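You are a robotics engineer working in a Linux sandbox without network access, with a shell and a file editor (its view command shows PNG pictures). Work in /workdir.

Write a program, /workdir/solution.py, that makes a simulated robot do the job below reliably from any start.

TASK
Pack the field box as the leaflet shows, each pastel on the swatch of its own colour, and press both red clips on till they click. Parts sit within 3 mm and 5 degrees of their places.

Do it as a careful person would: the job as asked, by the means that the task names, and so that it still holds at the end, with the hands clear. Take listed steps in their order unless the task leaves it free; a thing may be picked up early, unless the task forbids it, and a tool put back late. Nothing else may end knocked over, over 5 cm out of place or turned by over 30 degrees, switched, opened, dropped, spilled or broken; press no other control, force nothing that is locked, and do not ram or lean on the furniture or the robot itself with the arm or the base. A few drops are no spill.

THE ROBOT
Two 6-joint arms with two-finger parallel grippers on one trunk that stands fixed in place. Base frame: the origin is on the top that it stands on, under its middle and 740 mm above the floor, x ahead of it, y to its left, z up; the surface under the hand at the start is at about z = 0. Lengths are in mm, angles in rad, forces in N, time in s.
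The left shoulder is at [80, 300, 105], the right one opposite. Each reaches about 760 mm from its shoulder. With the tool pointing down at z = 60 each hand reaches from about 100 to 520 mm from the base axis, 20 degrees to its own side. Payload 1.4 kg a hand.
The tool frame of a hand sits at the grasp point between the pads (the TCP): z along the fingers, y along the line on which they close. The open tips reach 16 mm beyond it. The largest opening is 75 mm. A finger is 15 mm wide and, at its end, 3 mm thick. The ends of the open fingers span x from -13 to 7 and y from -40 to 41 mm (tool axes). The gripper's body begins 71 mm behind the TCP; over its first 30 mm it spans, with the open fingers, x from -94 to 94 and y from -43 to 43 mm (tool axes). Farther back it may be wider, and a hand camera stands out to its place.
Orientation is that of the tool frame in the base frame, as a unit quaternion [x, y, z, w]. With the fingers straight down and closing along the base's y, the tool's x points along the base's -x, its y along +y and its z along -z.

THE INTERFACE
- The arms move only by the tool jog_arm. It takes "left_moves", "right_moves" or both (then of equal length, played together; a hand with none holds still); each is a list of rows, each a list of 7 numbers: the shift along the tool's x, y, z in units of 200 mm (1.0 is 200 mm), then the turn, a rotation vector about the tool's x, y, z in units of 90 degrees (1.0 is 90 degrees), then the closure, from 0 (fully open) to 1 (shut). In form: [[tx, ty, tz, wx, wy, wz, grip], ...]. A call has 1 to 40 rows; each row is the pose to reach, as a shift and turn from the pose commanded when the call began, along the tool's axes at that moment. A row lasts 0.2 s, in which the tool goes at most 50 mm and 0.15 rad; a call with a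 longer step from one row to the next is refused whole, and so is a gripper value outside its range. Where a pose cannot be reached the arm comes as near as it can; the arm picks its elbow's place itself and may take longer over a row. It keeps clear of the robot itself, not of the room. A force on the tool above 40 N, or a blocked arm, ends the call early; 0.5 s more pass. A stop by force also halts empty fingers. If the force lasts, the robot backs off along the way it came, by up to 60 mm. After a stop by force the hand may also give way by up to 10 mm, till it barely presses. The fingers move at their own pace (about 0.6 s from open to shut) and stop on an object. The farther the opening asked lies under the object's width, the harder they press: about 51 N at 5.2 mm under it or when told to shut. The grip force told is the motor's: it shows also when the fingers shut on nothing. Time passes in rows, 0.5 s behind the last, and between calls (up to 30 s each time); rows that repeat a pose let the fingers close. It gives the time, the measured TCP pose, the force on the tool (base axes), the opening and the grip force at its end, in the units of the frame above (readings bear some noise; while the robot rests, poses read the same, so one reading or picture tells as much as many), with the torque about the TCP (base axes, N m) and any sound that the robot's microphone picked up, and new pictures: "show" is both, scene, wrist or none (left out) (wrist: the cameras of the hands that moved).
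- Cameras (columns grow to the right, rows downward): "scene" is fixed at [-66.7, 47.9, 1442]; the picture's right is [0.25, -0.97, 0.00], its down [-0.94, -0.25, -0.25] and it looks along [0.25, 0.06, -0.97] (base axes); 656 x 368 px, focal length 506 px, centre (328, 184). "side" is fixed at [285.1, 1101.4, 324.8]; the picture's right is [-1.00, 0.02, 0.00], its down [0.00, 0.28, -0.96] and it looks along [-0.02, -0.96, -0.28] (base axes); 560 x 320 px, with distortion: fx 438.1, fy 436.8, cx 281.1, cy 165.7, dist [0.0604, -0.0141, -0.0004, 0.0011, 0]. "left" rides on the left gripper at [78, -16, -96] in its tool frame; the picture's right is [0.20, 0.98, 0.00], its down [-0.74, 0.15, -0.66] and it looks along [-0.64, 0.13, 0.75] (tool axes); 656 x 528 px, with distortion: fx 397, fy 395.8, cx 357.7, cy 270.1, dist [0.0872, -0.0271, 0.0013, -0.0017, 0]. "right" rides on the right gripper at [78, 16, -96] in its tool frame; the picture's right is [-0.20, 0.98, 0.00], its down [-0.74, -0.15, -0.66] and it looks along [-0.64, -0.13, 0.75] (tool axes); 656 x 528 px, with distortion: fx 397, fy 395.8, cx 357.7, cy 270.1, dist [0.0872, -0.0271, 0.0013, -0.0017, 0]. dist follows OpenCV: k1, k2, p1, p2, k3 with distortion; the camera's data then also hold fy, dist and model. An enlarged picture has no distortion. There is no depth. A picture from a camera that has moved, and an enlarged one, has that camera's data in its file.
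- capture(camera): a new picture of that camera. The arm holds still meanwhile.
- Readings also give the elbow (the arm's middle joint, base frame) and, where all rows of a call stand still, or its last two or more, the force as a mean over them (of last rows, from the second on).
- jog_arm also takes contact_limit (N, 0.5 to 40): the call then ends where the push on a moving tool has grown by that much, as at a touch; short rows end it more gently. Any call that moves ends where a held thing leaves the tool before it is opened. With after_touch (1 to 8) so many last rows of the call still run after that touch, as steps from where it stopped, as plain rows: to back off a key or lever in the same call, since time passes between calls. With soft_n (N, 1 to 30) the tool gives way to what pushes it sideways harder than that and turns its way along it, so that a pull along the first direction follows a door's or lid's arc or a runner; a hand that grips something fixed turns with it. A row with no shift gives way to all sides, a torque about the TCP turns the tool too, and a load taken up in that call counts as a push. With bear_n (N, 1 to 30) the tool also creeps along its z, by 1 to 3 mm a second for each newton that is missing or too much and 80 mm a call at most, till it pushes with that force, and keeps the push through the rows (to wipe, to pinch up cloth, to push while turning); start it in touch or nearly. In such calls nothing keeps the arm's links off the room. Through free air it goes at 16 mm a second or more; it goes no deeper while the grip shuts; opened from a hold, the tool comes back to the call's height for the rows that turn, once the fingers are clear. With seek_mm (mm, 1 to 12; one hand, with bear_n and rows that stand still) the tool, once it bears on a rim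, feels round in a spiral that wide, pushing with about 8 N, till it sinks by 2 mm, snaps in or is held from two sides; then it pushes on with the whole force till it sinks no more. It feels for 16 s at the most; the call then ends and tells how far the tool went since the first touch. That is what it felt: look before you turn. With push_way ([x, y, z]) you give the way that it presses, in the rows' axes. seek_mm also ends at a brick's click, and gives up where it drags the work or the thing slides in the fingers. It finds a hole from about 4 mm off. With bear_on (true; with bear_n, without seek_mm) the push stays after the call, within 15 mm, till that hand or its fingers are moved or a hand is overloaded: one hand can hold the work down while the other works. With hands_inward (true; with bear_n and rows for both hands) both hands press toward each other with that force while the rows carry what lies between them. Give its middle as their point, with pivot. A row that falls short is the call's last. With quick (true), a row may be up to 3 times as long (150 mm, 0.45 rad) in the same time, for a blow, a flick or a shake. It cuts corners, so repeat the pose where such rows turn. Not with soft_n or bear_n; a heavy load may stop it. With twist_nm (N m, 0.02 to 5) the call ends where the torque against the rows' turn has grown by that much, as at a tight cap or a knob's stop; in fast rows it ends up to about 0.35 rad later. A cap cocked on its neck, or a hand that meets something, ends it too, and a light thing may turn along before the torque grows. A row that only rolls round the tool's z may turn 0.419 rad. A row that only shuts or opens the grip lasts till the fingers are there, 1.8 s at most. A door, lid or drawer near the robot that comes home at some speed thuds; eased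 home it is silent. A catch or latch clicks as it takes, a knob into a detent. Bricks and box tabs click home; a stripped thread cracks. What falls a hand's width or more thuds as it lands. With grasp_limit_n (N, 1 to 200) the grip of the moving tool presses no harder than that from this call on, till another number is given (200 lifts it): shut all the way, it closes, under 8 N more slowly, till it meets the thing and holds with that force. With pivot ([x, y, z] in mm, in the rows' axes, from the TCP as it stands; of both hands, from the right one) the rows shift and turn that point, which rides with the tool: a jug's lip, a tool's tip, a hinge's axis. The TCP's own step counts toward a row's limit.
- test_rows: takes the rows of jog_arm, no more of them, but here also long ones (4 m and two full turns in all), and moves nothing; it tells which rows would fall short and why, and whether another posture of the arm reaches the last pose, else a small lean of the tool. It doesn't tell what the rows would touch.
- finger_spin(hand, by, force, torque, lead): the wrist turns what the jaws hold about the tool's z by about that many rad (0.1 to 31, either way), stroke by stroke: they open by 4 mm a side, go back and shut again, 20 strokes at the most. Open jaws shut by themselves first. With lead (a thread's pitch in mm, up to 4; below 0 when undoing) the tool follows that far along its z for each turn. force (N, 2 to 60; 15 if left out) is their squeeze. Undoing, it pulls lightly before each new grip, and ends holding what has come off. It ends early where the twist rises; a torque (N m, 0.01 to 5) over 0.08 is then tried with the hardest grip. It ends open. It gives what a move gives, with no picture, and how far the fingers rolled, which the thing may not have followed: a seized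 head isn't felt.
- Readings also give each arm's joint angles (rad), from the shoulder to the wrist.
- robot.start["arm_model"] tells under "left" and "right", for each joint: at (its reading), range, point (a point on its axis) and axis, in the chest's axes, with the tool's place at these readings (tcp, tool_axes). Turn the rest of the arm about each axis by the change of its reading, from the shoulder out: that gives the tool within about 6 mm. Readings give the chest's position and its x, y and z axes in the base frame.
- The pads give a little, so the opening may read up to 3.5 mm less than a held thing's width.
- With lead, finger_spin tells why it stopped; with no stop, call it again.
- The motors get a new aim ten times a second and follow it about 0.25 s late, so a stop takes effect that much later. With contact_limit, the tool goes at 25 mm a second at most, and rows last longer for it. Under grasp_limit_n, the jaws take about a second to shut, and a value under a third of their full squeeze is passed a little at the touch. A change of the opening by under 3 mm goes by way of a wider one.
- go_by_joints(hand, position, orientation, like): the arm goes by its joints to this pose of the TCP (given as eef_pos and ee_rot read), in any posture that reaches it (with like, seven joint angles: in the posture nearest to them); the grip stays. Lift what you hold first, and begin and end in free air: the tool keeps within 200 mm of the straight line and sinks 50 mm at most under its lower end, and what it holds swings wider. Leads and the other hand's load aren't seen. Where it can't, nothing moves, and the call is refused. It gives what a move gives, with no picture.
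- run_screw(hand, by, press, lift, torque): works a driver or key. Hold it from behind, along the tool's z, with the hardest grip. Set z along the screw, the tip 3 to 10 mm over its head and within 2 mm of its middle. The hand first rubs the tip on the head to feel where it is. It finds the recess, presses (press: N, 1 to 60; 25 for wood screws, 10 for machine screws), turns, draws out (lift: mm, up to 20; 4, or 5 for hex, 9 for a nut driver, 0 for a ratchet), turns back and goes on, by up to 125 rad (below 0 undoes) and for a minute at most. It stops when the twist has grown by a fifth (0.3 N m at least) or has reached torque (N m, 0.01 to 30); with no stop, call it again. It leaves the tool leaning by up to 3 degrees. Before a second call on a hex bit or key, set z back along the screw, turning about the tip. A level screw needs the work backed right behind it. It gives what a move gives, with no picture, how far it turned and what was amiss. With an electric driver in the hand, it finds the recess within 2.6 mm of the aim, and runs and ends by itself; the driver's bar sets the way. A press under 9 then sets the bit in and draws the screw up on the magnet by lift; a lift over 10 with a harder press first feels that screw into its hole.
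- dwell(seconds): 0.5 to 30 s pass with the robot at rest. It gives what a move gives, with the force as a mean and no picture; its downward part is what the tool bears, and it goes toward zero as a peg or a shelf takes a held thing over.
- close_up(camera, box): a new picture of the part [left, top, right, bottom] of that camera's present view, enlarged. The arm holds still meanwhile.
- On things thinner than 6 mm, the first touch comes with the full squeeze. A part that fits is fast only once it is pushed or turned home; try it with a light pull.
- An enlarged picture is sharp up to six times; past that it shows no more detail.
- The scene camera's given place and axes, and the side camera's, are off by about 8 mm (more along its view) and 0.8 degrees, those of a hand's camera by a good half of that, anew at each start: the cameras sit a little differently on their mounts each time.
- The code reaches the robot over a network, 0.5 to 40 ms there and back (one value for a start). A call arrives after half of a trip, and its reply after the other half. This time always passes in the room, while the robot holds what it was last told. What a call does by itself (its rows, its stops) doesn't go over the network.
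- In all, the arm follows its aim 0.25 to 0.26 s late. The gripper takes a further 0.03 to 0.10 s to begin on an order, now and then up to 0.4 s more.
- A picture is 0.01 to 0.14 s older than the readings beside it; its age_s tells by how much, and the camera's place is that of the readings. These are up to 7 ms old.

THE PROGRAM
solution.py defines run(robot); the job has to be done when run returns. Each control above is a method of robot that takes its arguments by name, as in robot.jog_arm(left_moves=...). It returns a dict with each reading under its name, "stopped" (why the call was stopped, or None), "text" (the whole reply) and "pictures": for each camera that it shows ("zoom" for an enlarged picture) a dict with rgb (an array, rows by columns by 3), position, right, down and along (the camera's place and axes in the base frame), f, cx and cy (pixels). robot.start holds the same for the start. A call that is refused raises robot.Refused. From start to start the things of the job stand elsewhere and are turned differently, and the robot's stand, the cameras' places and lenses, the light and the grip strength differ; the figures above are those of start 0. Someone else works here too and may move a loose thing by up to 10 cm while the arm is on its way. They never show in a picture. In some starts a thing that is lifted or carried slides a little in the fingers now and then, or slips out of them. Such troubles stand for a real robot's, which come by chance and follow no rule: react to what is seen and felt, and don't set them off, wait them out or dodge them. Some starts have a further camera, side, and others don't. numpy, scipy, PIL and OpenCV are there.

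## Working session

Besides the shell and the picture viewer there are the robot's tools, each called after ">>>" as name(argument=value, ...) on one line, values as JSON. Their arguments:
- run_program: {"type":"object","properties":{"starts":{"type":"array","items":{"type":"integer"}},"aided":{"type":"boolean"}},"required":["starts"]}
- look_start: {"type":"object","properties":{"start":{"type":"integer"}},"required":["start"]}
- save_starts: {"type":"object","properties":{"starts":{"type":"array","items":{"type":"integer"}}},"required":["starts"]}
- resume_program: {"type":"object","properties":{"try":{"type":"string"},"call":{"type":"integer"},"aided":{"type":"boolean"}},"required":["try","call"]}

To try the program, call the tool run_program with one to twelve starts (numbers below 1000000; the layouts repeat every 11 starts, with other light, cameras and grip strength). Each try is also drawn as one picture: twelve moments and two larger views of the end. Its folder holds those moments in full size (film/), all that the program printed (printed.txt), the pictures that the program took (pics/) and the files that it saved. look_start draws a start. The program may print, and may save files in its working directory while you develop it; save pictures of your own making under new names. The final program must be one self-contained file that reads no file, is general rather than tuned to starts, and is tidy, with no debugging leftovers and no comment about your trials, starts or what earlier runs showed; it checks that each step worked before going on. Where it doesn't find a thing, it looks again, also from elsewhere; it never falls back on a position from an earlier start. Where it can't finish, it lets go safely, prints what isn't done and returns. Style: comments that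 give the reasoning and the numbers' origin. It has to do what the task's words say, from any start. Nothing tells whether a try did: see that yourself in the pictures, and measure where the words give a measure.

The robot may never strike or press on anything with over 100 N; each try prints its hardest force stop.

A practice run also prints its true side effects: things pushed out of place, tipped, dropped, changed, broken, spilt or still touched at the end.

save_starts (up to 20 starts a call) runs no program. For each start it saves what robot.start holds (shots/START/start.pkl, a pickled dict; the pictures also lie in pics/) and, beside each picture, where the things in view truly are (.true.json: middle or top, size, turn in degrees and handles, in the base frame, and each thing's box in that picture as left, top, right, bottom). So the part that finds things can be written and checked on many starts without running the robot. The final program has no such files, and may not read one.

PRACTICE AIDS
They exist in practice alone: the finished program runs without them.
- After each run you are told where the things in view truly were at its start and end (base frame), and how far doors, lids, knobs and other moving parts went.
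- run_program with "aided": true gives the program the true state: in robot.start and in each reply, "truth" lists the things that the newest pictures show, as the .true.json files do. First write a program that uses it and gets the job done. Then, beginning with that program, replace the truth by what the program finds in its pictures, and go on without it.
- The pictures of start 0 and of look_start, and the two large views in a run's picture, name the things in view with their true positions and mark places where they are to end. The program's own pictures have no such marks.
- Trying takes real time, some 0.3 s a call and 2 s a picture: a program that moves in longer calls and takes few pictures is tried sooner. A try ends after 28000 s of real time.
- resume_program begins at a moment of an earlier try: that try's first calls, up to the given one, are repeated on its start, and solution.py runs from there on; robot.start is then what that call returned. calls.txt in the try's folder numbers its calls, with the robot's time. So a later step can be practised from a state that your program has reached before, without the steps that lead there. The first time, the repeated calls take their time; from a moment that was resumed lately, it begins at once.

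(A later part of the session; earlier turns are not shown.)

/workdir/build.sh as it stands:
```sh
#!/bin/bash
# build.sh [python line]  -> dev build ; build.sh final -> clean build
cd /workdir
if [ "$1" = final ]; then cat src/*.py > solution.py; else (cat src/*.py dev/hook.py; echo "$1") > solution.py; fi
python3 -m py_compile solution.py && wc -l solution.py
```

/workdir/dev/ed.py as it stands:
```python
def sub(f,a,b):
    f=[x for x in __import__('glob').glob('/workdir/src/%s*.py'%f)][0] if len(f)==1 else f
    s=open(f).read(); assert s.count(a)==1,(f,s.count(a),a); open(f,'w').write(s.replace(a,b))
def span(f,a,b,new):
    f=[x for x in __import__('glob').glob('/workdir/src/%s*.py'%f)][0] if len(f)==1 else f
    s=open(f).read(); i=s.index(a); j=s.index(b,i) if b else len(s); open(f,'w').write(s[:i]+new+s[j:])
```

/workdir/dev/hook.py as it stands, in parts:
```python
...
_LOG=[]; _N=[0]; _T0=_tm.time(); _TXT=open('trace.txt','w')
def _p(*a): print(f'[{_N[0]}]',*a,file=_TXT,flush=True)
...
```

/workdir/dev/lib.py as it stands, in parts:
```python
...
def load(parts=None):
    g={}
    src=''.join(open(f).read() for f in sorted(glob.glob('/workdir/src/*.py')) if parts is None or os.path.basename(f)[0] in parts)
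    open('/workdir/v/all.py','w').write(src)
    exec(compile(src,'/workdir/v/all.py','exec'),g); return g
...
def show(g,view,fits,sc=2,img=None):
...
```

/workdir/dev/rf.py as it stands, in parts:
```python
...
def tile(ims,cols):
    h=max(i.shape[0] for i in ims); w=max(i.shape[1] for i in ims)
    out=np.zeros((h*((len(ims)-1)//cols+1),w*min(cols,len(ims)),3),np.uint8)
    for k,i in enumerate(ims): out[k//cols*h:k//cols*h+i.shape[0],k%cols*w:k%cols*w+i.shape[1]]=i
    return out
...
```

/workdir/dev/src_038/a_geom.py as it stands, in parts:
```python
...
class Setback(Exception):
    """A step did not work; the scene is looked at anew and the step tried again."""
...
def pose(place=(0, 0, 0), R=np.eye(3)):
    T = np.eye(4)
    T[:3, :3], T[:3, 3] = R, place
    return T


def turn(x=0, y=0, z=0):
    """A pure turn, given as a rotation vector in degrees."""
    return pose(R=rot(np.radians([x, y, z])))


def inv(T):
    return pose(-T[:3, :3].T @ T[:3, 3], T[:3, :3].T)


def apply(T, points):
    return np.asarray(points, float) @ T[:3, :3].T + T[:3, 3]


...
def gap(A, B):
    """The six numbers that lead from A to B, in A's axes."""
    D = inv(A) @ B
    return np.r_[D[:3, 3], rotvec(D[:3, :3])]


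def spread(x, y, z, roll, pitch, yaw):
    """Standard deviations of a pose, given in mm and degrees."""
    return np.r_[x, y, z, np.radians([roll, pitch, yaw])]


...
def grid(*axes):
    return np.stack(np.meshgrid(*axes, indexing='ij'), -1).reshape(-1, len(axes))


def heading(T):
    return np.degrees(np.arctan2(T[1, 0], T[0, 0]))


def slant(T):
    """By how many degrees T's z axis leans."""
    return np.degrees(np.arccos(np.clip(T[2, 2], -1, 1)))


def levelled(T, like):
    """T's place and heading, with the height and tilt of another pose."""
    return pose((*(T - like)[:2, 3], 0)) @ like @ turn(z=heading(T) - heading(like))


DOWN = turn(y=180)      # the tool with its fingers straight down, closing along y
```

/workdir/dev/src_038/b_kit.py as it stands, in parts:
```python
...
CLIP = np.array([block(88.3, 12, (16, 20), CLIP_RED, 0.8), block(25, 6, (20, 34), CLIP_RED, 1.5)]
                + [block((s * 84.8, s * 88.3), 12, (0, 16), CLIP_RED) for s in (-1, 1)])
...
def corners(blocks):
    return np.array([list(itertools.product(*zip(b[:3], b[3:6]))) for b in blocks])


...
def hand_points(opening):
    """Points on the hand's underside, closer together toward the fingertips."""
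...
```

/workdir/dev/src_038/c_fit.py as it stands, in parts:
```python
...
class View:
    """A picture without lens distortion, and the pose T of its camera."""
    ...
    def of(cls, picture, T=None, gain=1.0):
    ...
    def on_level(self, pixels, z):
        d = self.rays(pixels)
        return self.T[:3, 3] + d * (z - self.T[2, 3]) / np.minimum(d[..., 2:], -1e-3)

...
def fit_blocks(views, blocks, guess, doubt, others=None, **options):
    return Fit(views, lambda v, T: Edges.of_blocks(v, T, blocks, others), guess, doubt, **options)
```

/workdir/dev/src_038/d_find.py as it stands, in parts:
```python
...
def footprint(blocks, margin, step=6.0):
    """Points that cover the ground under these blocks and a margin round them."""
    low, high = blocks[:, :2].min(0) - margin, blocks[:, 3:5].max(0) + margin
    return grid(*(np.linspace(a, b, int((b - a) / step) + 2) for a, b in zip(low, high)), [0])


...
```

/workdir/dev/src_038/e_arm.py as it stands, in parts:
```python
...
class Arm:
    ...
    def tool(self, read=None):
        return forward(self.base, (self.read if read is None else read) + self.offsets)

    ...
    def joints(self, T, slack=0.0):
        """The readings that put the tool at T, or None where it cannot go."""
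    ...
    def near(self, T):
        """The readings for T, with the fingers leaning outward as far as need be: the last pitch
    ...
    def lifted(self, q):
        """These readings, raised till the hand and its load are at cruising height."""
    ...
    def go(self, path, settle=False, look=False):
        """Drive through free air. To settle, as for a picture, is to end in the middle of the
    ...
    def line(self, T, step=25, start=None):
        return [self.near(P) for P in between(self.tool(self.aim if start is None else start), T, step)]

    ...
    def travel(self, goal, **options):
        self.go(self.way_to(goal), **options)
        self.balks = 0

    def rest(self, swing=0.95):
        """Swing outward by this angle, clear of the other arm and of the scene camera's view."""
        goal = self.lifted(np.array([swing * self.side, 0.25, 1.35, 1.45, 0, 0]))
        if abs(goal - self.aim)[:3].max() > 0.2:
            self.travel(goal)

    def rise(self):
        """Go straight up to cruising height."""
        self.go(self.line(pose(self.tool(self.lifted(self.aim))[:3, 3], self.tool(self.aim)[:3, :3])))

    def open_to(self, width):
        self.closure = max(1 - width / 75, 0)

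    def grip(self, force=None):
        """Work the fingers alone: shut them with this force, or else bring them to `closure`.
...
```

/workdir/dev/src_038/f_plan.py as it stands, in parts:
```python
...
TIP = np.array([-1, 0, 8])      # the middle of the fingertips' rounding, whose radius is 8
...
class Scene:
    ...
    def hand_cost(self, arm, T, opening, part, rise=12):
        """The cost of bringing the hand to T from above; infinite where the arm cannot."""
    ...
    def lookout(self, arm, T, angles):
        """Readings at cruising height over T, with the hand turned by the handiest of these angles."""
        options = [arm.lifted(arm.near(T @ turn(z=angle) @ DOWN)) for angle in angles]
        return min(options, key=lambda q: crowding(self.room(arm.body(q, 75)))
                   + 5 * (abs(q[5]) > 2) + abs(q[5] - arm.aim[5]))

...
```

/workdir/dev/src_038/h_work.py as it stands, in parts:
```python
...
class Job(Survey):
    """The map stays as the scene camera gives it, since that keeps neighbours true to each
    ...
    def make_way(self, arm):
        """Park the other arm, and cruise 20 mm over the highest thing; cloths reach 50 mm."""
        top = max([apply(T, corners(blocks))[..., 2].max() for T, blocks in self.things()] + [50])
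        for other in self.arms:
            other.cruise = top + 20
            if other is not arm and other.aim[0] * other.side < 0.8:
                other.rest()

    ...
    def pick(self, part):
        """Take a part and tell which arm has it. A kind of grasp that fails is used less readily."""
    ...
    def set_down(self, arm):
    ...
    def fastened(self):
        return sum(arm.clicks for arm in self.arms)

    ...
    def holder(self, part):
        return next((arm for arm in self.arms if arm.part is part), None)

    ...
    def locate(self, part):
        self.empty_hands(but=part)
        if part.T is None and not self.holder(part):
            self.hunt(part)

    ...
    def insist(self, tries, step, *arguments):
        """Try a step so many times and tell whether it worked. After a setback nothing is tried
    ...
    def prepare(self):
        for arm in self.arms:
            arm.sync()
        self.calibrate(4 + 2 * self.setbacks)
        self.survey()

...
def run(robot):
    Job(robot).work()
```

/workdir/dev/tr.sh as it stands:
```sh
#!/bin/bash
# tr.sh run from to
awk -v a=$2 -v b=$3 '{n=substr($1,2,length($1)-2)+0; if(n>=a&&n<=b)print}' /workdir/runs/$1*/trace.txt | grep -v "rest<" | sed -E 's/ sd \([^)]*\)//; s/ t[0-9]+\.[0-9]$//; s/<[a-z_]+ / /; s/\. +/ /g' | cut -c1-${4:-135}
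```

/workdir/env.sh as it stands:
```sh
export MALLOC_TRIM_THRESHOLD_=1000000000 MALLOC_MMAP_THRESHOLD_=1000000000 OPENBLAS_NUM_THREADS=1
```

View /workdir/v/r.png

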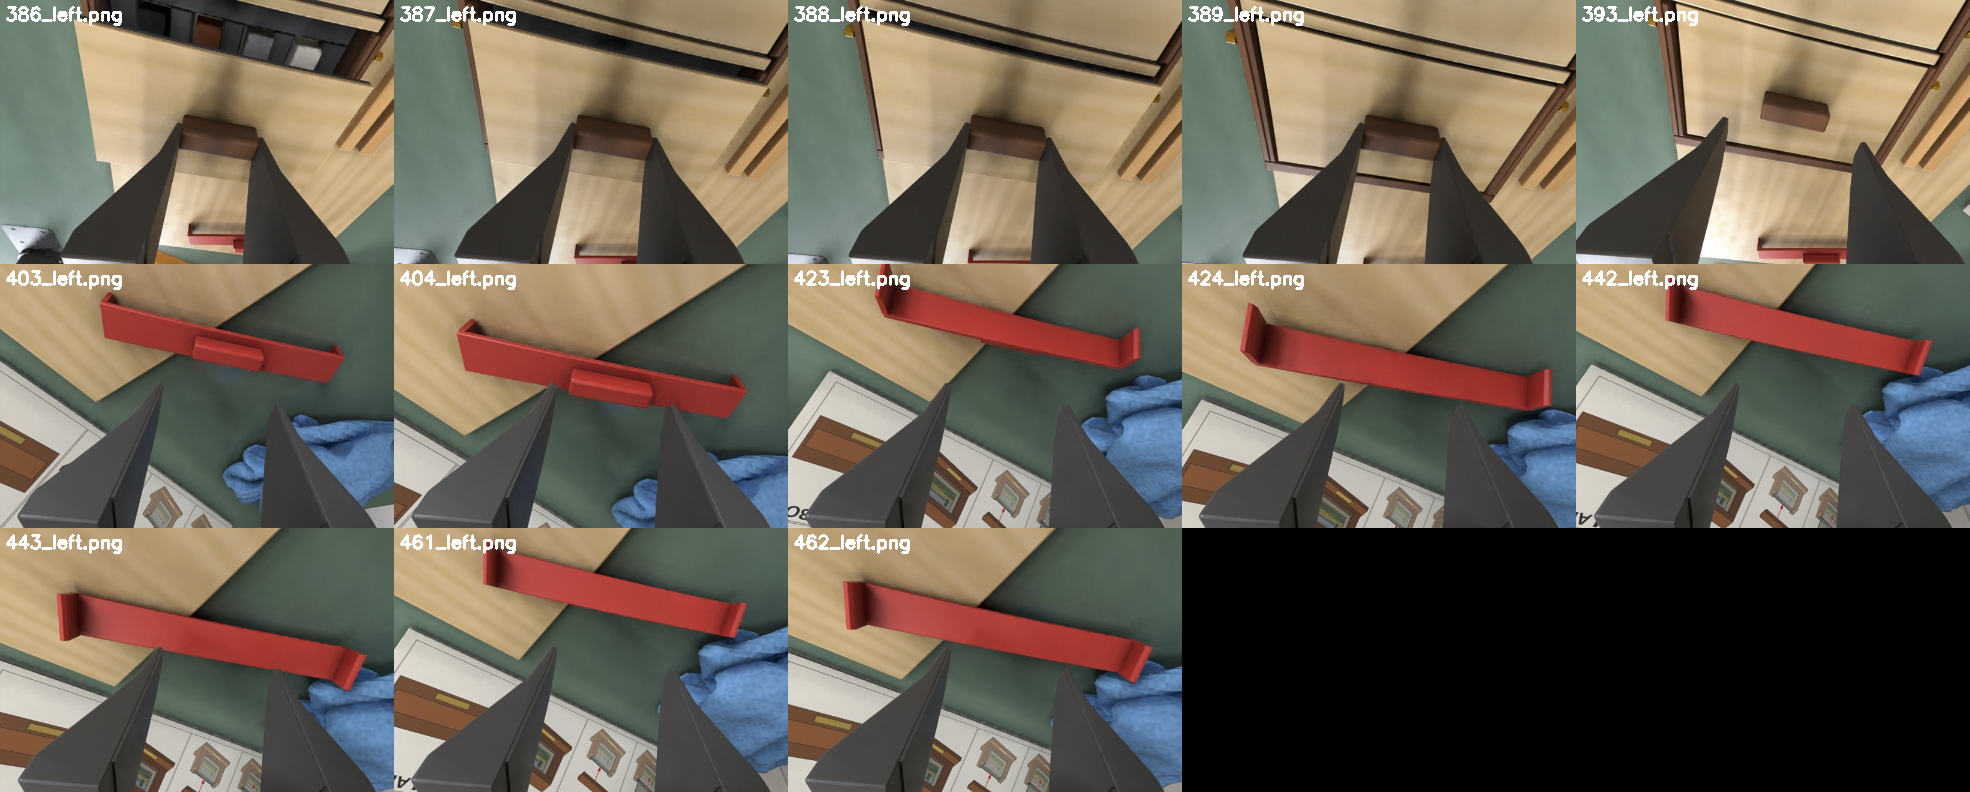

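```bash
cd /workdir/dev && . ../env.sh && cat lib.py && cat ../runs/039_start119/pics/424_left.json && cat > t103.py <<'EOF'
"""toppled clip: which roll fits?"""
from rf import *
import json
g=load('abcde'); globals().update({k:g[k] for k in 'pose turn inv spread apply corners CLIP View fit_blocks hand_solids gap camera_pose grid unit'.split()})
d='/workdir/runs/039_start119/pics/'
def P(n):
    p=json.load(open(d+n+'.json')); p['rgb']=cv2.imread(d+n+'.png')[...,::-1].copy(); return p
ims=[]
for n in '404 423 424 442 443 461 462 536 537 575 576'.split():
    p=P(n+'_left'); v=View.of(p)
    im=v.raw.astype(int); m=(im[...,0]>1.9*im[...,1])&(im[...,0]>80)&(im[...,1]<1.25*im[...,2])
    k,lab,st,_=cv2.connectedComponentsWithStats(m.astype(np.uint8)); m=lab==1+st[1:,4].argmax()
    pts=v.on_level(np.argwhere(m)[:,::-1],22)[:,:2]; c=pts.mean(0); ax=np.linalg.svd(pts-c,full_matrices=False)[2][0]; yaw=np.degrees(np.arctan2(ax[1],ax[0]))
    s=(pts-c)@ax; c=c+ax*(s.max()+s.min())/2
    res=[]
    for roll in (0,90,113,180,-113,-90):
        T=turn(z=yaw)@turn(x=roll)@pose((0,0,-18)); T=pose((*c,4-apply(T,corners(CLIP))[...,2].min()))@T
        f=max((fit_blocks([v],CLIP,pose((0,0,dz))@T,spread(5,5,5,4,3,3),normal=2 if roll%180==0 else 1) for dz in (-10,0,10)),key=lambda f:f.support); res.append((f.support,roll,f))
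    print(n,[(r,round(s,2),f.count,round(np.degrees(gap(turn(z=yaw),pose(R=f.T[:3,:3]))[3]))) for s,r,f in res])
    img=show(g,v,[max(res,key=lambda r:r[0])[2]],1,None)[:340]; cv2.putText(img,n,(5,20),0,.7,(255,255,255),2); ims.append(img)
cv2.imwrite('/workdir/v/r.png',tile(ims,3))
EOF
python3 t103.py
```

```text
import glob,pickle,json,time,sys,os
def load(parts=None):
    g={}
    src=''.join(open(f).read() for f in sorted(glob.glob('/workdir/src/*.py')) if parts is None or os.path.basename(f)[0] in parts)
    open('/workdir/v/all.py','w').write(src)
    exec(compile(src,'/workdir/v/all.py','exec'),g); return g
import numpy as np, cv2
np.set_printoptions(precision=2,suppress=True,linewidth=170)
def show(g,view,fits,sc=2,img=None):
    if img is None: img=cv2.resize(view.image.clip(0,255).astype(np.uint8)[...,::-1],None,fx=sc,fy=sc,interpolation=cv2.INTER_CUBIC)
    for f in fits:
        for e in getattr(f,'sets',[]):
            if e.view is not view: continue
            uv=(view.project(g['apply'](f.T,e.points))+.5)*sc-.5
            ok=e.weight*(abs(e.misses(f.T))<0.5+0.7/e.scale)
            for u,o in zip(uv,ok): cv2.circle(img,(int(round(u[0])),int(round(u[1]))),1 if sc>1.5 else 0,(0,255,0) if o>.5 else (0,255,255) if o>0 else (255,0,255),-1)
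    return img
{"position": [300.4, 532.2, 137.3], "right": [-0.645, 0.7638, -0.0243], "down": [0.4303, 0.3894, 0.8144], "along": [0.6315, 0.5148, -0.5798], "f": 397.0, "cx": 357.7, "cy": 270.1, "fy": 395.8, "dist": [0.0872, -0.0271, 0.0013, -0.0017, 0], "model": "radial", "age_s": 0.023}404 [(0, np.float32(0.73), 221, 0), (90, np.float32(0.43), 228, 102), (113, np.float32(0.53), 226, 109), (180, np.float32(0.69), 229, 162), (-113, np.float32(0.47), 209, -111), (-90, np.float32(0.38), 235, -95)]
423 [(0, np.float32(0.57), 223, -1), (90, np.float32(0.88), 225, 118), (113, np.float32(0.89), 226, 120), (180, np.float32(0.56), 226, 176), (-113, np.float32(0.38), 143, -119), (-90, np.float32(0.38), 237, -89)]
424 [(0, np.float32(0.65), 218, -21), (90, np.float32(0.86), 226, 116), (113, np.float32(0.85), 226, 122), (180, np.float32(0.75), 227, 157), (-113, np.float32(0.29), 235, -113), (-90, np.float32(0.69), 224, -63)]
442 [(0, np.float32(0.69), 221, -9), (90, np.float32(0.49), 226, 125), (113, np.float32(0.8), 226, 128), (180, np.float32(0.81), 235, 159), (-113, np.float32(0.53), 217, -116), (-90, np.float32(0.5), 225, -57)]
443 [(0, np.float32(0.69), 219, -25), (90, np.float32(0.61), 227, 106), (113, np.float32(0.76), 235, 126), (180, np.float32(0.62), 226, 158), (-113, np.float32(0.3), 224, -82), (-90, np.float32(0.69), 220, -67)]
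461 [(0, np.float32(0.7), 220, -8), (90, np.float32(0.4), 226, 118), (113, np.float32(0.79), 226, 128), (180, np.float32(0.81), 235, 159), (-113, np.float32(0.53), 218, -116), (-90, np.float32(0.49), 225, -58)]
462 [(0, np.float32(0.72), 222, -23), (90, np.float32(0.67), 227, 109), (113, np.float32(0.78), 235, 126), (180, np.float32(0.64), 226, 160), (-113, np.float32(0.36), 224, -78), (-90, np.float32(0.71), 218, -65)]
536 [(0, np.float32(0.69), 219, -10), (90, np.float32(0.32), 228, 94), (113, np.float32(0.79), 226, 127), (180, np.float32(0.84), 235, 158), (-113, np.float32(0.53), 218, -116), (-90, np.float32(0.52), 225, -56)]
537 [(0, np.float32(0.72), 221, -24), (90, np.float32(0.67), 227, 107), (113, np.float32(0.77), 235, 125), (180, np.float32(0.66), 226, 160), (-113, np.float32(0.36), 224, -77), (-90, np.float32(0.72), 219, -67)]
575 [(0, np.float32(0.82), 127, 2), (90, np.float32(0.57), 175, 93), (113, np.float32(0.35), 193, 115), (180, np.float32(0.81), 133, -176), (-113, np.float32(0.39), 188, -118), (-90, np.float32(0.27), 162, -75)]
576 [(0, np.float32(0.74), 152, 1), (90, np.float32(0.33), 203, 95), (113, np.float32(0.4), 191, 106), (180, np.float32(0.88), 191, -176), (-113, np.float32(0.39), 207, -114), (-90, np.float32(0.41), 168, -84)]
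```

View /workdir/v/r.png

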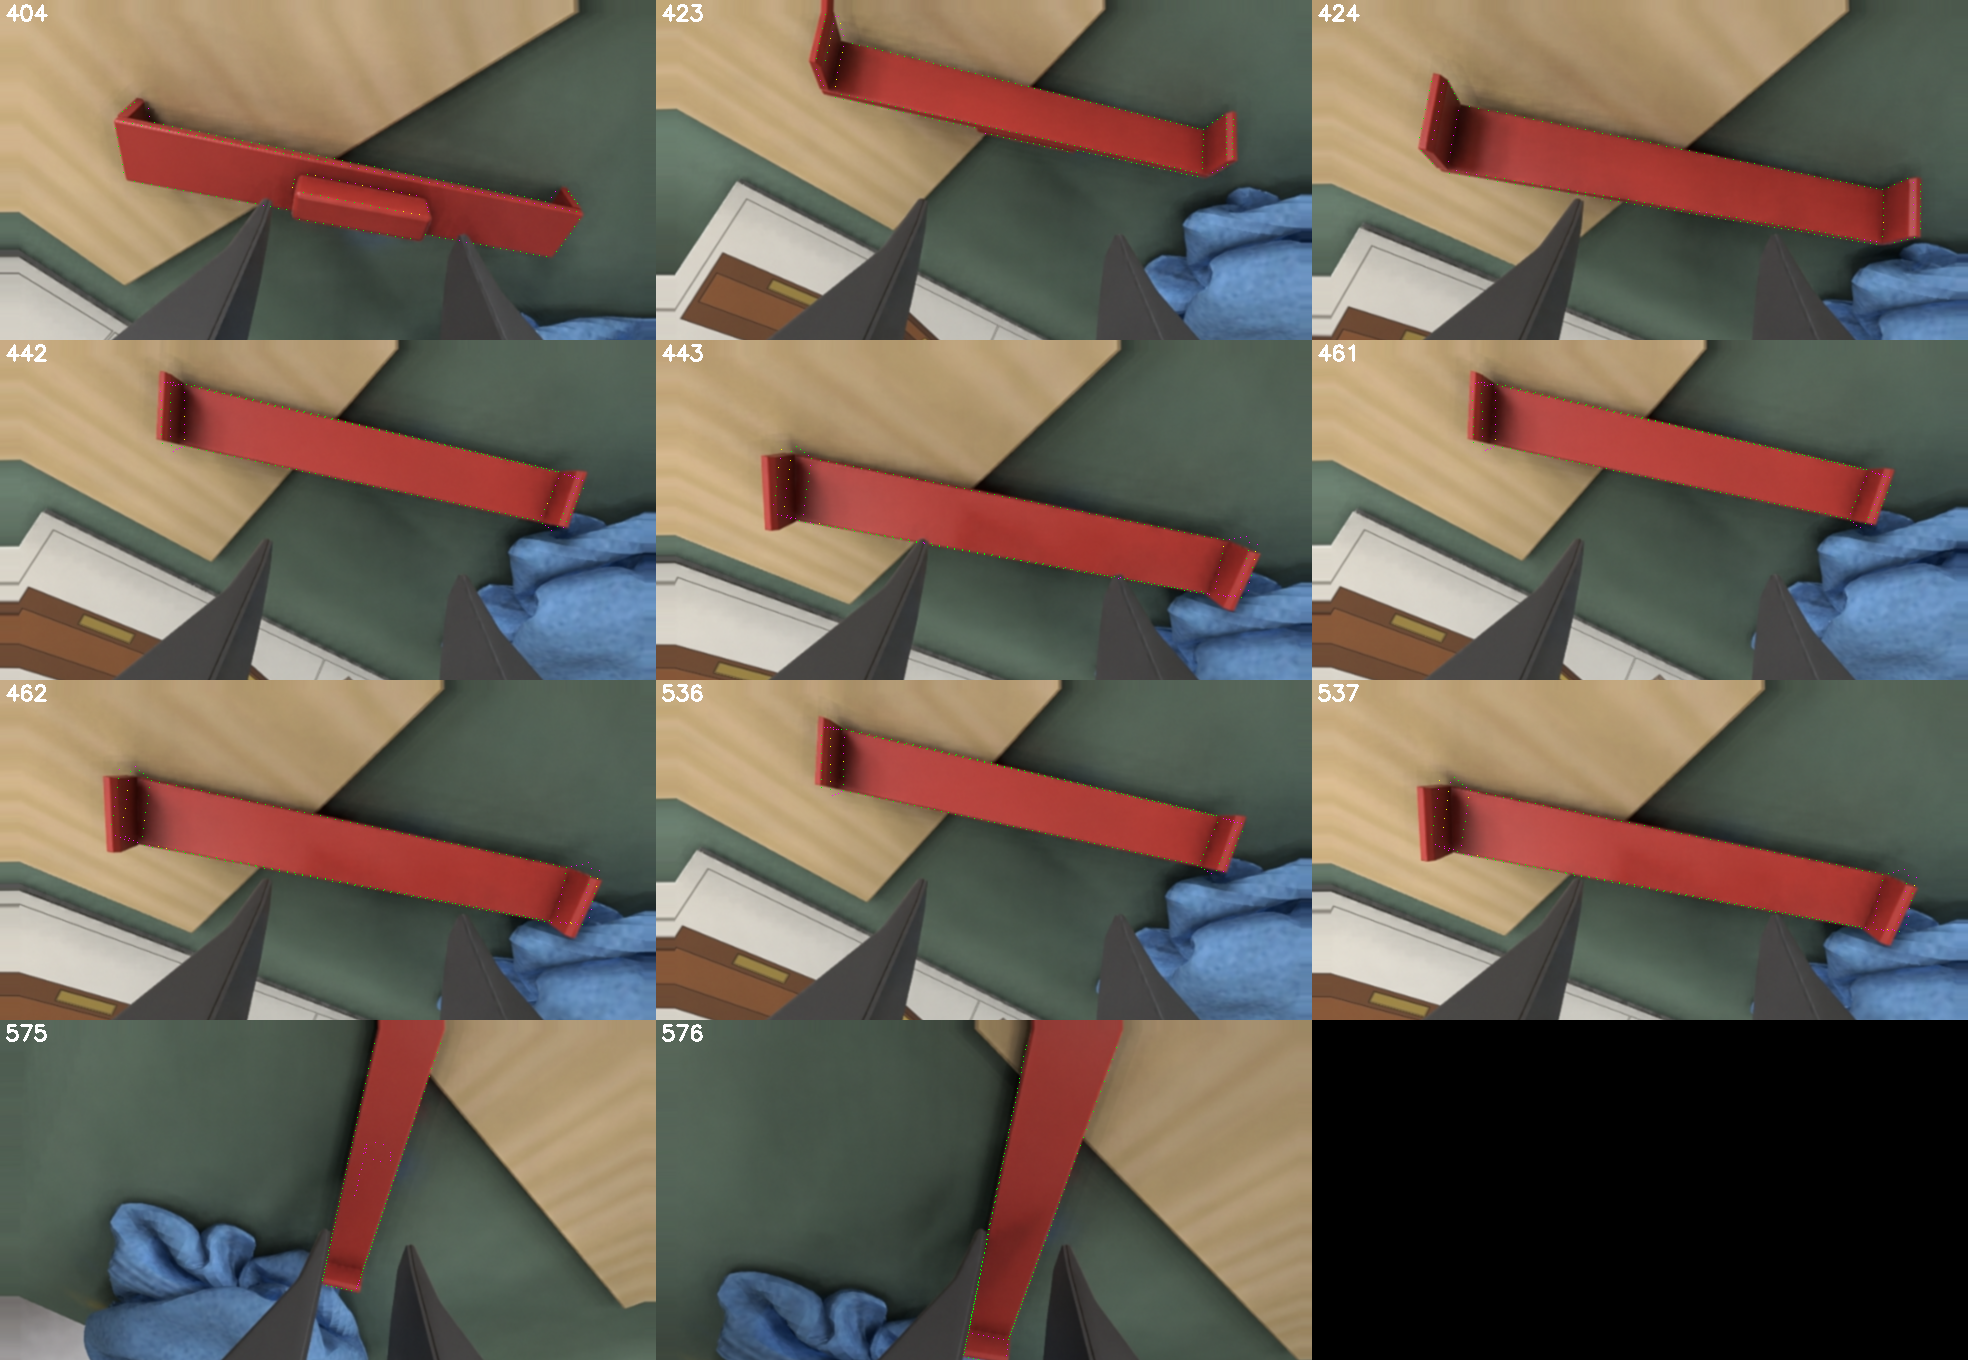

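```bash
cd /workdir/dev && . ../env.sh && cp ../solution.py final_039.py && cat rs.py ed.py && grep -h "PACK clip 1" ../runs/038_*/trace.txt | tr '\n' ' ' && ls -d ../runs/038_* && for r in ../runs/03[78]_*; do awk '/CHOOSE/ {c=($3=="clip")} c&&/fit sight/ {printf "%s ",$5}' $r/trace.txt; done; echo; ./tr.sh 038_start108 372 420 150
```

```text
"""rebuild the Job of a run at a call"""
from rf import *
g=load(); globals().update({k:v for k,v in g.items() if k[0]!='_'})
def rebuild(run,n):
    d,L=loadrun(run); S=[l for l in L if l[0]=='state' and l[1]<=n][-1][2]; sv=[l for l in L if l[0]=='survey' and l[1]<=n][-1]
    class R: start=L[0][4]
    j=Job(R); j.fix,j.box,j.racks=np.array(S['fix']),np.array(S['box']),[np.array(T) for T in S['racks']]
    by={p.name:p for p in j.parts}; j.parts=[by[x[0]] for x in S['parts']]; Ts={x[0]:x[1] for x in sv[2]['parts']}
    for p,(nm,seat,packed) in zip(j.parts,S['parts']): p.packed=packed; p.seat=np.array(seat); p.T=Ts[nm]
    for a,(o,m,gn,aim,c) in zip(j.arms,S['arms']): a.offsets,a.mount,a.gain,a.aim,a.box=np.array(o),np.array(m),np.array(gn),np.array(aim),j.box
    mid=j.box[1,3]*.5+100; j.plan=Plan(scene_views(g,d,L,sv[1],j.fix),(-20,mid-640),(740,mid+640)); j.plan.rule_out(j.box,BOX_HULL)
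    for p in j.parts:
        if p.T is not None: j.plan.rule_out(p.T,p.blocks)
        if p.packed: p.T=None
    j.plan.map_clutter(); j.level_known=True
    return j,by
def why(j,arm,T,opening,part):
    q=arm.joints(T,0.06)
    if q is None: return 'joints %s'%(None if inverse(arm.base,T) is None else (inverse(arm.base,T)-arm.offsets).round(2))
    pts=arm.body(q,opening)
    return 'clut %.0f stands %s robot %.0f things %.0f low %.0f'%(j.plan.clutter_gap(pts),[round(block_gap(pts,*s)) for s in j.plan.stands],block_gap(pts,np.eye(4),ROBOT),min(block_gap(pts,*t) for t in j.things(part)),pts[:,2].min())
def sub(f,a,b):
    f=[x for x in __import__('glob').glob('/workdir/src/%s*.py'%f)][0] if len(f)==1 else f
    s=open(f).read(); assert s.count(a)==1,(f,s.count(a),a); open(f,'w').write(s.replace(a,b))
def span(f,a,b,new):
    f=[x for x in __import__('glob').glob('/workdir/src/%s*.py'%f)][0] if len(f)==1 else f
    s=open(f).read(); i=s.index(a); j=s.index(b,i) if b else len(s); open(f,'w').write(s[:i]+new+s[j:])
[341] PACK clip 1 [340] PACK clip 1 [363] PACK clip 1 [379] PACK clip 1 [442] PACK clip 1 [422] PACK clip 1 [349] PACK clip 1 [369] PACK clip 1 [364] PACK clip 1 [373] PACK clip 1 [486] PACK clip 1 [411] PACK clip 1 ../runs/038_start105
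../runs/038_start106
../runs/038_start108
../runs/038_start109
../runs/038_start110
../runs/038_start111
../runs/038_start113
../runs/038_start114
../runs/038_start115
../runs/038_start116
../runs/038_start134
../runs/038_start156
0.77 0.74 0.71 0.79 0.73 0.78 0.75 0.89 0.94 0.92 0.84 0.87 0.84 0.91 0.88 0.85 0.74 0.85 0.79 0.84 0.79 0.85 0.76 0.91 0.97 0.96 0.83 0.81 0.88 0.89 0.84 0.90 0.76 0.81 0.66 0.68 0.88 0.93 0.86 0.89 0.88 0.88 0.75 0.80 0.95 0.93 0.80 0.80 0.86 0.87 0.87 0.89 0.77 0.86 0.77 0.93 0.88 0.85 0.86 0.91 0.67 0.70 0.70 0.82 0.86 0.85 1.00 0.97 0.84 0.90 0.95 0.94 0.98 0.95 0.88 0.90 0.89 0.90 0.79 0.87 0.88 0.87 0.69 0.80 0.72 0.74 0.64 0.65 0.89 0.91 0.78 0.83 0.83 0.85 0.87 0.88 0.68 0.94 0.72 0.80 0.80 0.86 0.72 0.81 0.76 0.91 0.90 0.91 0.97 0.96 0.88 0.87 0.88 0.86 0.84 0.91 0.79 0.91 0.81 0.86 0.76 0.85 0.86 0.86 0.91 0.92 0.75 0.85 0.81 0.90 0.79 0.83 0.79 0.91 0.81 0.86 
[372] r set_down n11 at [174 143 41.] err (1.1 -1.4 7.2 | 0.7 -0.3 -0.3) F [-0 -2 2.] w49.1 t1014
[374] r grip None at [174 143 41.] w58.1 f0
[375] r rise n4 at [175 144 99.] err (1.3 -1.2 -2.8 | -0.6 0.1 -0.2) F [ 0 0 -1.] w58.1 t1017
[378] CHOOSE clip 1 left at [175 145 0.] side 90 slant 0 cost 0.0 open 64 room 10.9
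[380] l approach n45 at [172 146 101.] err (-1.5 0.5 -0.1 | 0.1 0.2 -0.2) F [ 1 -0 0.] w64.0 t1035
[380]   fit sight sup 0.69 n223 d (3.6 1.9 1.1 | 1.4 -0.6 -0.3)
[381] l close_in n10 at [176 142 57.] err (0.6 -0.2 -0.6 | -0.1 -0.0 -0.1) F [-0 0 -2.] w64.0 t1037
[381]   fit sight sup 0.80 n213 d (0.1 0.8 -0.1 | 0.0 -0.5 -0.2)
[382] l close_in n11 at [176 141 39.] err (-0.0 -0.9 -0.1 | -0.1 -0.1 0.1) F [-1 0 1.] w64.0 t1040
[384] l grip 45 at [176 141 40.] w49.0 f40
[386] l insert n22 at [302 243 126.] err (-1.4 1.3 -0.0 | 0.1 0.4 -0.0) F [ 0 0 -1.] w49.0 t1049
[386]   fit fit_within sup 0.91 n209 d (-0.2 -0.4 -0.2 | 0.3 0.8 0.4)
[386]   fit see_box sup 0.94 n614 d (-1.0 -1.4 -1.8 | 0.0 0.4 -0.2)
[387] l lower n11 at [301 243 88.] err (-0.4 0.5 -0.9 | -0.0 0.0 0.0) F [ 1 -1 -0.] w49.0 t1052
[387]   fit fit_within sup 0.92 n209 d (-0.2 -0.3 -0.3 | 0.3 0.8 0.4)
[387]   fit see_box sup 0.87 n451 d (-0.6 1.2 -0.6 | 0.0 0.3 0.2)
[388] l lower n9 at [303 242 90.] err (0.3 -1.2 1.0 | -0.1 0.1 -0.0) F [-1 0 -0.] w49.0 t1055
[388]   fit fit_within sup 0.92 n209 d (-0.2 -0.3 -0.3 | 0.4 0.8 0.4)
[388]   fit see_box sup 0.90 n458 d (0.8 -0.5 -0.5 | -0.0 0.2 -0.1)
[389] l lower n13 at [302 242 70.] err (0.2 -0.6 2.6 | -0.3 -0.3 0.3) F [ 2 -1 2.] w49.0 t1058 HEARD snap
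[389] LOWER clip 1 1.2 1.6
[390] SOUND pop
[391] l grip None at [302 243 70.] w58.1 f0
[392] l press n8 at [302 242 67.] err (0.4 -0.9 15.9 | -0.7 -0.9 -0.4) F [ 1 2 15.] w58.1 t1062 HEARD snap
[393] l press n3 at [300 242 69.] err (-1.8 -0.8 1.0 | -0.7 -0.4 -0.1) F [-1 1 0.] w58.1 t1063
[395] l grip None at [300 242 69.] w58.1 f0
[396] l rise n3 at [302 242 105.] err (0.0 -0.4 0.7 | -0.7 -0.1 0.1) F [ 1 -0 -1.] w58.1 t1066
[396] PACK clip 2
[397] CHOOSE clip 2 left at [371 608 4.] side 90 slant 0 cost 0.0 open 64 room 36.7
[398] l approach n25 at [370 608 102.] err (0.9 0.3 1.1 | 0.3 0.0 -0.1) F [-1 -1 0.] w64.2 t1072
[398]   fit sight sup 0.72 n222 d (-4.3 -1.0 0.8 | 0.2 0.3 -0.4)
[399] l close_in n10 at [365 611 61.] err (-0.0 1.8 -0.1 | -0.2 -0.2 0.0) F [-1 0 -1.] w64.2 t1074
[399]   fit sight sup 0.74 n214 d (1.1 0.2 0.2 | 0.0 0.4 0.2)
[400] l close_in n11 at [365 608 42.] err (-1.4 -0.6 -0.6 | 0.2 -0.2 -0.0) F [1 1 0.] w64.2 t1077
[402] l grip 45 at [365 608 43.] w49.1 f40
[404] l insert n31 at [302 154 124.] err (-0.1 -0.1 0.2 | 0.1 0.2 0.2) F [ 0 0 -1.] w49.1 t1086
[404]   fit fit_within sup 0.83 n206 d (0.3 -0.3 0.2 | -1.6 -0.5 -0.1)
[404]   fit fit_within sup 0.83 n206 d (0.3 -0.4 0.3 | -1.7 -0.5 -0.1)
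[404]   fit see_box sup 0.90 n611 d (1.0 2.0 0.8 | 0.1 -0.6 -0.2)
[405] l lower n11 at [303 155 90.] err (-1.2 -0.0 0.1 | -0.0 0.2 -0.1) F [-2 0 -1.] w49.1 t1089
[405]   fit fit_within sup 0.87 n206 d (0.3 -0.3 0.3 | -1.6 -0.5 -0.1)
[405]   fit fit_within sup 0.87 n206 d (0.3 -0.4 0.3 | -1.8 -0.5 -0.1)
[405]   fit see_box sup 0.82 n401 d (1.5 -0.4 0.1 | 0.1 -0.2 0.2)
[406] l lower n9 at [304 152 89.] err (0.7 -0.7 -0.1 | -0.3 -0.0 -0.2) F [ 1 -0 -1.] w49.1 t1092
[406]   fit fit_within sup 0.86 n206 d (0.2 -0.5 0.5 | -1.5 -0.6 -0.3)
[406]   fit fit_within sup 0.86 n206 d (0.2 -0.6 0.5 | -1.6 -0.6 -0.3)
[406]   fit see_box sup 0.83 n400 d (-0.2 0.8 0.5 | 0.1 -0.3 0.1)
[407] l lower n13 at [303 153 70.] err (-0.6 0.5 2.6 | 0.1 0.1 0.1) F [-0 -0 2.] w49.1 t1095
[407]   fit fit_within sup 0.89 n206 d (0.3 -0.3 0.3 | -1.4 -0.3 -0.1)
[407]   fit fit_within sup 0.89 n206 d (0.3 -0.4 0.3 | -1.5 -0.3 -0.1)
[407]   fit see_box sup 0.94 n345 d (-1.2 -0.6 0.0 | 0.1 -0.7 -0.1)
[407] LOWER clip 2 1.8 1.5
[409] l grip None at [304 153 70.] w57.6 f0
[410] l press n8 at [304 153 69.] err (0.1 0.6 17.1 | -0.2 -0.3 0.3) F [ 2 -1 14.] w57.6 t1099 HEARD snap
[411] l press n4 at [304 154 71.] err (-0.3 0.9 3.4 | -0.1 -0.2 0.3) F [0 1 0.] w57.6 t1101
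[413] l grip None at [304 154 71.] w57.6 f0
[414] l rise n3 at [304 153 102.] err (-0.4 0.3 -2.2 | 0.3 0.3 0.1) F [-2 1 -2.] w57.6 t1103
```

```bash
cd /workdir/dev && . ../env.sh && PYTHONPATH=. python3 - <<'EOF'
from ed import sub, span
sub('b', '''def block_gap(points, T, blocks):''', '''def rolled(blocks, angle):
    """The pose of a part that lies rolled over by so many degrees, in its frame when upright."""
    points = apply(turn(x=angle), corners(blocks))
    return pose((0, -points[..., 1].mean(), -points[..., 2].min())) @ turn(x=angle)


def block_gap(points, T, blocks):''')
sub('f', '''    squared it up; `reach` is the tool's pose in the part's frame just before they close."""
''', '''    squared it up; `reach` is the tool's pose in the part's frame just before they close, and
    `above` where it comes from, with the fingertips 7 mm clear of the part."""
''')
sub('f', '''        self.opening = min(self.width''', '''        self.above = pose((0, 0, part.hold[5] - part.tip + 7)) @ self.reach
        self.opening = min(self.width''')
sub('f', '''def grasps(part):''', '''class Pinch:
    """A grasp for a clip that lies rolled over: on the upper edge of its bar, beside the handle."""

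    def __init__(self, side, along, lean):
        middle = pose((along, 7, 18)) @ turn(x=-90) @ turn(z=side) @ DOWN
        self.held, self.reach = inv(middle @ pose(-TIP)), middle @ turn(x=lean) @ pose(-TIP)
        self.above = self.reach @ pose((0, 0, -20))
        self.side, self.width, self.opening, self.cost = side, 4, 20, abs(lean) / 6


PINCHES = sorted((Pinch(*o) for o in grid([0, 180], [-48, 48], np.arange(-36, 37, 12))), key=lambda g: g.cost)


def toppled(part):
    return part.kind == 'clip' and slant(part.T) > 45


def putting(arm):
    """The tool's pose in the frame of a place where it sets its load down. A pinched clip would
    need a level hand, which is too thick for that. So it is left tipped by 22 degrees and falls
    onto its legs: with its weight 20 mm up on a base of 24, it does so from up to 31."""
    return rolled(arm.part.blocks, 22 * (abs(arm.held[1, 2]) > 0.7)) @ inv(arm.held)


def grasps(part):''')
sub('f', "for grasp in self.grasps[part.kind]:\n", "for grasp in PINCHES if toppled(part) else self.grasps[part.kind]:\n")
sub('f', "self.hand_cost(arm, W @ inv(arm.held), arm.width + 12, part)", "self.hand_cost(arm, W @ hand, arm.width + 12, part)")
sub('f', "part, area = arm.part, footprint(arm.part.blocks, 7)", "part, area, hand = arm.part, footprint(arm.part.blocks, 7), putting(arm)")
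sub('e', '''        """Points on the hand, and on the wrist's motor, which stands out and does not roll."""
        return np.vstack([apply(self.tool(q), hand_points(opening)),
                          apply(self.tool(np.r_[q[:5], 0]), grid([-145, -110], [-35, 0, 35], [-110, -175]))])
''', '''        """Points on the hand, and on the wrist with its motor, which stands out and does not roll."""
        wrist = np.vstack([grid([-145, -110], [-35, 0, 35], [-110, -175]), grid([-75, -15], [-35, 35], [-160, -220])])
        return np.vstack([apply(self.tool(q), hand_points(opening)), apply(self.tool(np.r_[q[:5], 0]), wrist)])
''')
sub('e', "return self.opening > self.width - 4.5", "return self.opening > max(self.width - 4.5, 0.8)")
span('h', "        fit = fit_blocks([view], part.blocks, guess, spread(doubt, doubt, 2, 1.5, 1.5, 1.5))", "        if fit.support > 0.45:\n            return fit.T", '''        up = abs(guess[2, :3]).argmax()

        def fit_within(aside, height, tilt, yaw):
            slack = spread(*np.roll([height, aside, aside], up), *np.roll([yaw, tilt, tilt], up))
            return fit_blocks([view], part.blocks, guess, slack, normal=up)
        fit = fit_within(doubt, 2, 1.5, 1.5)
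        if fit.support < 0.6:
            wider = fit_within(2.5 * doubt, doubt, 0.75 * doubt, 3.75)
            fit = max(fit, wider, key=lambda f: f.support - 0.1 * (f is wider))
''')
sub('h', '''        rise = pose((0, 0, part.hold[5] - part.tip + 7))
''', '')
sub('h', "arm.travel(arm.near(rise @ T @ grasp.reach), look=True)", "arm.travel(arm.near(T @ grasp.above), look=True)")
sub('h', "above = arm.near(rise @ T @ grasp.reach)", "above = arm.near(T @ grasp.above)")
sub('h', "across = abs(arm.held[1, :2]) > 0.7", "across = abs(arm.held[1, :3]) > 0.7")
sub('h', "spread(*np.where(across, 0.5, slack), slack, *np.where(across, slack, 1), 1)", "spread(*np.where(across, 0.5, slack), *np.where(across, slack, 1))")
sub('h', '''        arm.part = None
        arm.rise()
''', '''        arm.part = None
        if slant(arm.tool() @ DOWN) > 55:       # the lower finger may be under the part
            arm.go(arm.line(arm.tool(arm.aim) @ pose((0, 0, -35)), 6))
        arm.rise()
''')
sub('h', "arm.travel(arm.lifted(arm.near(T @ inv(arm.held))), look=True)", "arm.travel(arm.lifted(arm.near(T @ putting(arm))), look=True)")
sub('h', "path = arm.line(pose((0, 0, -4)) @ T @ inv(arm.held), 12)", "path = arm.line(pose((0, 0, -4)) @ T @ putting(arm), 12)")
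sub('h', '''    def hunt(self, part):''', '''    def watcher(self, place):
        """Ready the arm that looks at a place most easily."""
        arm = min(self.arms, key=lambda a: abs(np.linalg.norm(place - a.base[:2]) - 350) - 40 * a.side)
        self.make_way(arm)
        arm.open_to(75)
        return arm

    def hunt(self, part):''')
sub('h', '''            arm = min(self.arms, key=lambda a: abs(np.linalg.norm(place - a.base[:2]) - 350) - 40 * a.side)
            self.make_way(arm)
            arm.open_to(75)
            out =''', '''            arm = self.watcher(place)
            out =''')
sub('h', '''    def pack(self, part):''', '''    def see_roll(self, part):
        """Find how far a clip is rolled over. One outline fits several rolls, so look twice."""
        ground = pose((0, 0, apply(part.T, corners(CLIP))[..., 2].min()))
        T, looks = levelled(part.T @ pose((0, 0, 18)), ground), []
        arm, rolls = self.watcher(T[:2, 3]), np.arange(-165, 181, 15)
        for angles in ([35, -35, 145, -145], [90, -90]):
            arm.travel(self.lookout(arm, T, angles), look=True)
            view = arm.view()
            looks.append([fit_blocks([view], CLIP, T @ rolled(CLIP, roll), spread(5, 5, 5, 3, 3, 3),
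                                     normal=1 + (abs(abs(roll) - 90) > 45)) for roll in rolls])
        scores = np.mean([[fit.support for fit in fits] for fits in looks], 0) + 0.04 * (rolls == 0)
        T = looks[-1][scores.argmax()].T
        if scores.max() > 0.5:
            part.T = T if T[2, 1] > 0 else T @ turn(z=180)      # its +y edge is the upper one

    def turn_upright(self, part):
        """A clip that has slipped from the fingers or been missed may lie on its side or back."""
        for _ in range(3):
            self.see_roll(part)
            if not toppled(part):
                return
            self.set_down(self.pick(part))
        raise Setback(f'the {part.name} does not stay on its legs')

    def pack(self, part):''')
sub('h', '''            self.locate(part)
            arm = self.holder(part) or self.pick(part)
''', '''            self.locate(part)
            if part.kind == 'clip' and self.setbacks and not self.holder(part):
                self.turn_upright(part)
            arm = self.holder(part) or self.pick(part)
''')
EOF
cat > topple.py <<'EOF'

# ---- dev: topple clips on purpose, then right them
def _drop(j,part,pitch,h,shift=(0,0),yaw=0):
    arm=j.pick(part); T=arm.tool()
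    for s in (1,-1):
        G=pose((T[0,3]+shift[0],T[1,3]+shift[1],h))@turn(z=yaw)@pose(R=T[:3,:3])@turn(y=s*pitch)
        if arm.joints(G,.03) is not None: break
    arm.travel(arm.near(G),settle=True); _p('DROP',part.name,G[:3,3].round(),s*pitch)
    part.T=levelled(arm.tool()@arm.held@pose((0,0,18)),pose((0,0,4))); part.last=part.T[:2,3]
    arm.part=None; arm.open_to(75); arm.grip(); arm.rise()
_sr=Job.see_roll
def _see_roll(s,part):
    global _p
    k=len(_LOG); p=_p; _p=lambda *a:None if a[0]=='  fit' else p(*a)
    try: _sr(s,part)
    finally: _p=p
    F=[l[3] for l in _LOG[k:] if l[0]=='fit']
    for i in range(0,len(F),24): _p('   ',' '.join('%2d'%(99*f['support']) for f in F[i:i+24]))
    _p('ROLL',part.name,'%.0f'%slant(part.T),part.T[:3,3].round(),'%.0f'%heading(part.T))
Job.see_roll=_see_roll
def _topple(cases,extra=False,finish=False):
    def work(j):
        j.prepare(); clips=sorted([p for p in j.parts if p.kind=='clip'],key=lambda p:p.T[1,3])
        for k,*case in cases:
            part=clips[k]; j.setbacks=0
            if not j.insist(2,lambda:(j.locate(part),_drop(j,part,*case))): break
            j.setbacks=1
            ok=j.insist(4,lambda:(j.locate(part),j.turn_upright(part))); _p('RIGHTED' if ok else 'NOT RIGHTED'); print(case,ok)
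            if not ok: break
        if finish:
            for p in clips: j.insist(4,lambda:p.packed or j.pack(p))
            print('clicks',j.fastened())
        j.insist(2,j.empty_hands)
        for a in j.arms: a.rest()
    Job.work=work
EOF
cat > mk.py <<'EOF'
"""mk.py run call 'python line' -> resumed dev build"""
import sys,pickle,glob,subprocess
L=pickle.load(open(f'/workdir/runs/{sys.argv[1]}/log.pkl','rb')); S=[l for l in L if l[0]=='state' and l[1]<=int(sys.argv[2])][-1]
print('state at',S[1]); subprocess.run(['/workdir/build.sh',open('/workdir/dev/topple.py').read()+f'\n_resume({S[2]!r})\n'+sys.argv[3]])
EOF
python3 mk.py 038_start105 341 '_topple([(0,45,70),(1,45,80,(-20,-80))])'; sed -n 338,343p ../runs/038_start105/calls.txt; ./tr.sh 038_start105 330 342
```

```text
2193 solution.py
state at 341
338 970.6 s close_up
339 970.6 s close_up
340 970.7 s close_up
341 970.7 s close_up
342 977.7 s test_rows
343 983.5 s jog_arm
[330] l lower n12 at [310 115 67.] err (0.3 -0.6 1.1 | -0.1 0.1 -0.2) F [ 1 -0 -0.] w43.2 t956
[330]   fit fit_within sup 0.90 n260 d (0.1 -0.4 -0.3 | 0.0 0.4 0.3)
[330]   fit fit_within sup 0.89 n260 d (0.1 -0.4 -0.3 | 0.0 0.4 0.3)
[330]   fit see_box sup 0.99 n223 d (0.7 0.8 -0.3 | -0.1 -0.2 0.0)
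[330] LOWER cover 3 1.2 -0.2
[332] l grip None at [310 115 66.] w52.1 f0
[333] l rise n3 at [310 116 99.] err (0.1 0.0 -2.9 | -0.0 0.0 -0.2) F [-1 0 -1.] w52.1 t959
[334] l inspect n9 at [311 114 102.] err (0.5 0.1 0.0 | 0.1 -0.2 0.1) F [1 0 0.] w74.9 t962
[334]   fit see_box sup 0.97 n230 d (-0.0 -1.5 -0.9 | 0.1 -0.1 0.1)
[334]   fit inspect sup 0.79 n234 d (0.1 -0.1 -0.4 | 0.2 0.0 -0.3)
[334]   fit inspect sup 0.79 n233 d (0.1 -0.1 -0.4 | 0.2 0.0 -0.3)
[334] SEATED cover 3 0.8
[341] survey box [307.6 206.5   8.6] -88.7 missing []
[341] PACK clip 1
[342] CHOOSE clip 1 left at [232 600 4.] side 90 slant 0 cost 0.0 open 64 room 52.4
```

>>> resume_program(try="038_start105", call=341)

```text
start 105: the program ran to its end; ended at 1155 s after 68 calls; force stops 0; side effects: none; picture: runs/040_start105/film.png
truly, at the start (base frame, mm): field box middle [297.0, 200.0, 28.0], turned -90.0 degrees; chunky pastel middle [383.0, 10.0, 17.0], turned -139.0 degrees; chunky pastel middle [494.0, -4.0, 17.0], turned -84.0 degrees; chunky pastel middle [620.0, -113.0, 9.0], turned -81.0 degrees; chunky pastel middle [452.0, -198.0, 17.0], turned -108.0 degrees; chunky pastel middle [281.0, -14.0, 17.0], turned -109.0 degrees; chunky pastel middle [375.0, -100.0, 17.0], turned 78.0 degrees; chunky pastel middle [281.0, -114.0, 17.0], turned 54.0 degrees; chunky pastel middle [157.0, 106.0, 9.0], turned -122.0 degrees; chunky pastel middle [478.0, 77.0, 17.0], turned -133.0 degrees; chunky pastel middle [126.0, 2.0, 9.0], turned 27.0 degrees; chunky pastel middle [110.0, -128.0, 9.0], turned -143.0 degrees; chunky pastel middle [221.0, -9.0, 17.0], turned 26.0 degrees; foam-lined cover middle [190.0, 473.0, 21.0], turned -78.0 degrees; foam-lined cover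 middle [355.0, 450.0, 22.0], turned 0.0 degrees; foam-lined cover middle [463.0, 450.0, 22.0], turned 0.0 degrees
truly, at the end (base frame, mm): field box middle [297.0, 200.0, 28.0], turned -90.0 degrees; chunky pastel middle [313.0, 291.0, 29.0], turned -91.0 degrees; chunky pastel middle [280.0, 291.0, 29.0], turned -90.0 degrees; chunky pastel middle [280.0, 199.0, 29.0], turned 89.0 degrees; chunky pastel middle [248.0, 199.0, 29.0], turned -91.0 degrees; chunky pastel middle [346.0, 107.0, 29.0], turned -90.0 degrees; chunky pastel middle [314.0, 108.0, 29.0], turned -91.0 degrees; chunky pastel middle [281.0, 108.0, 29.0], turned -90.0 degrees; chunky pastel middle [248.0, 107.0, 29.0], turned 90.0 degrees; foam-lined cover middle [297.0, 200.0, 51.0], turned 90.0 degrees; foam-lined cover middle [296.0, 291.0, 51.0], turned 90.0 degrees; foam-lined cover middle [297.0, 107.0, 51.0], turned -90.0 degrees; divider middle [297.0, 246.0, 32.0], turned -90.0 degrees; divider middle [296.0, 154.0, 32.0], turned 90.0 degrees; spring clip middle [274.0, -53.0, 25.0], turned 147.0 degrees; spring clip middle [197.0, 507.0, 20.0], turned -131.0 degrees
[45, 70] True
[45, 80, (-20, -80)] True
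calls 68 real 743 cpu 35
```

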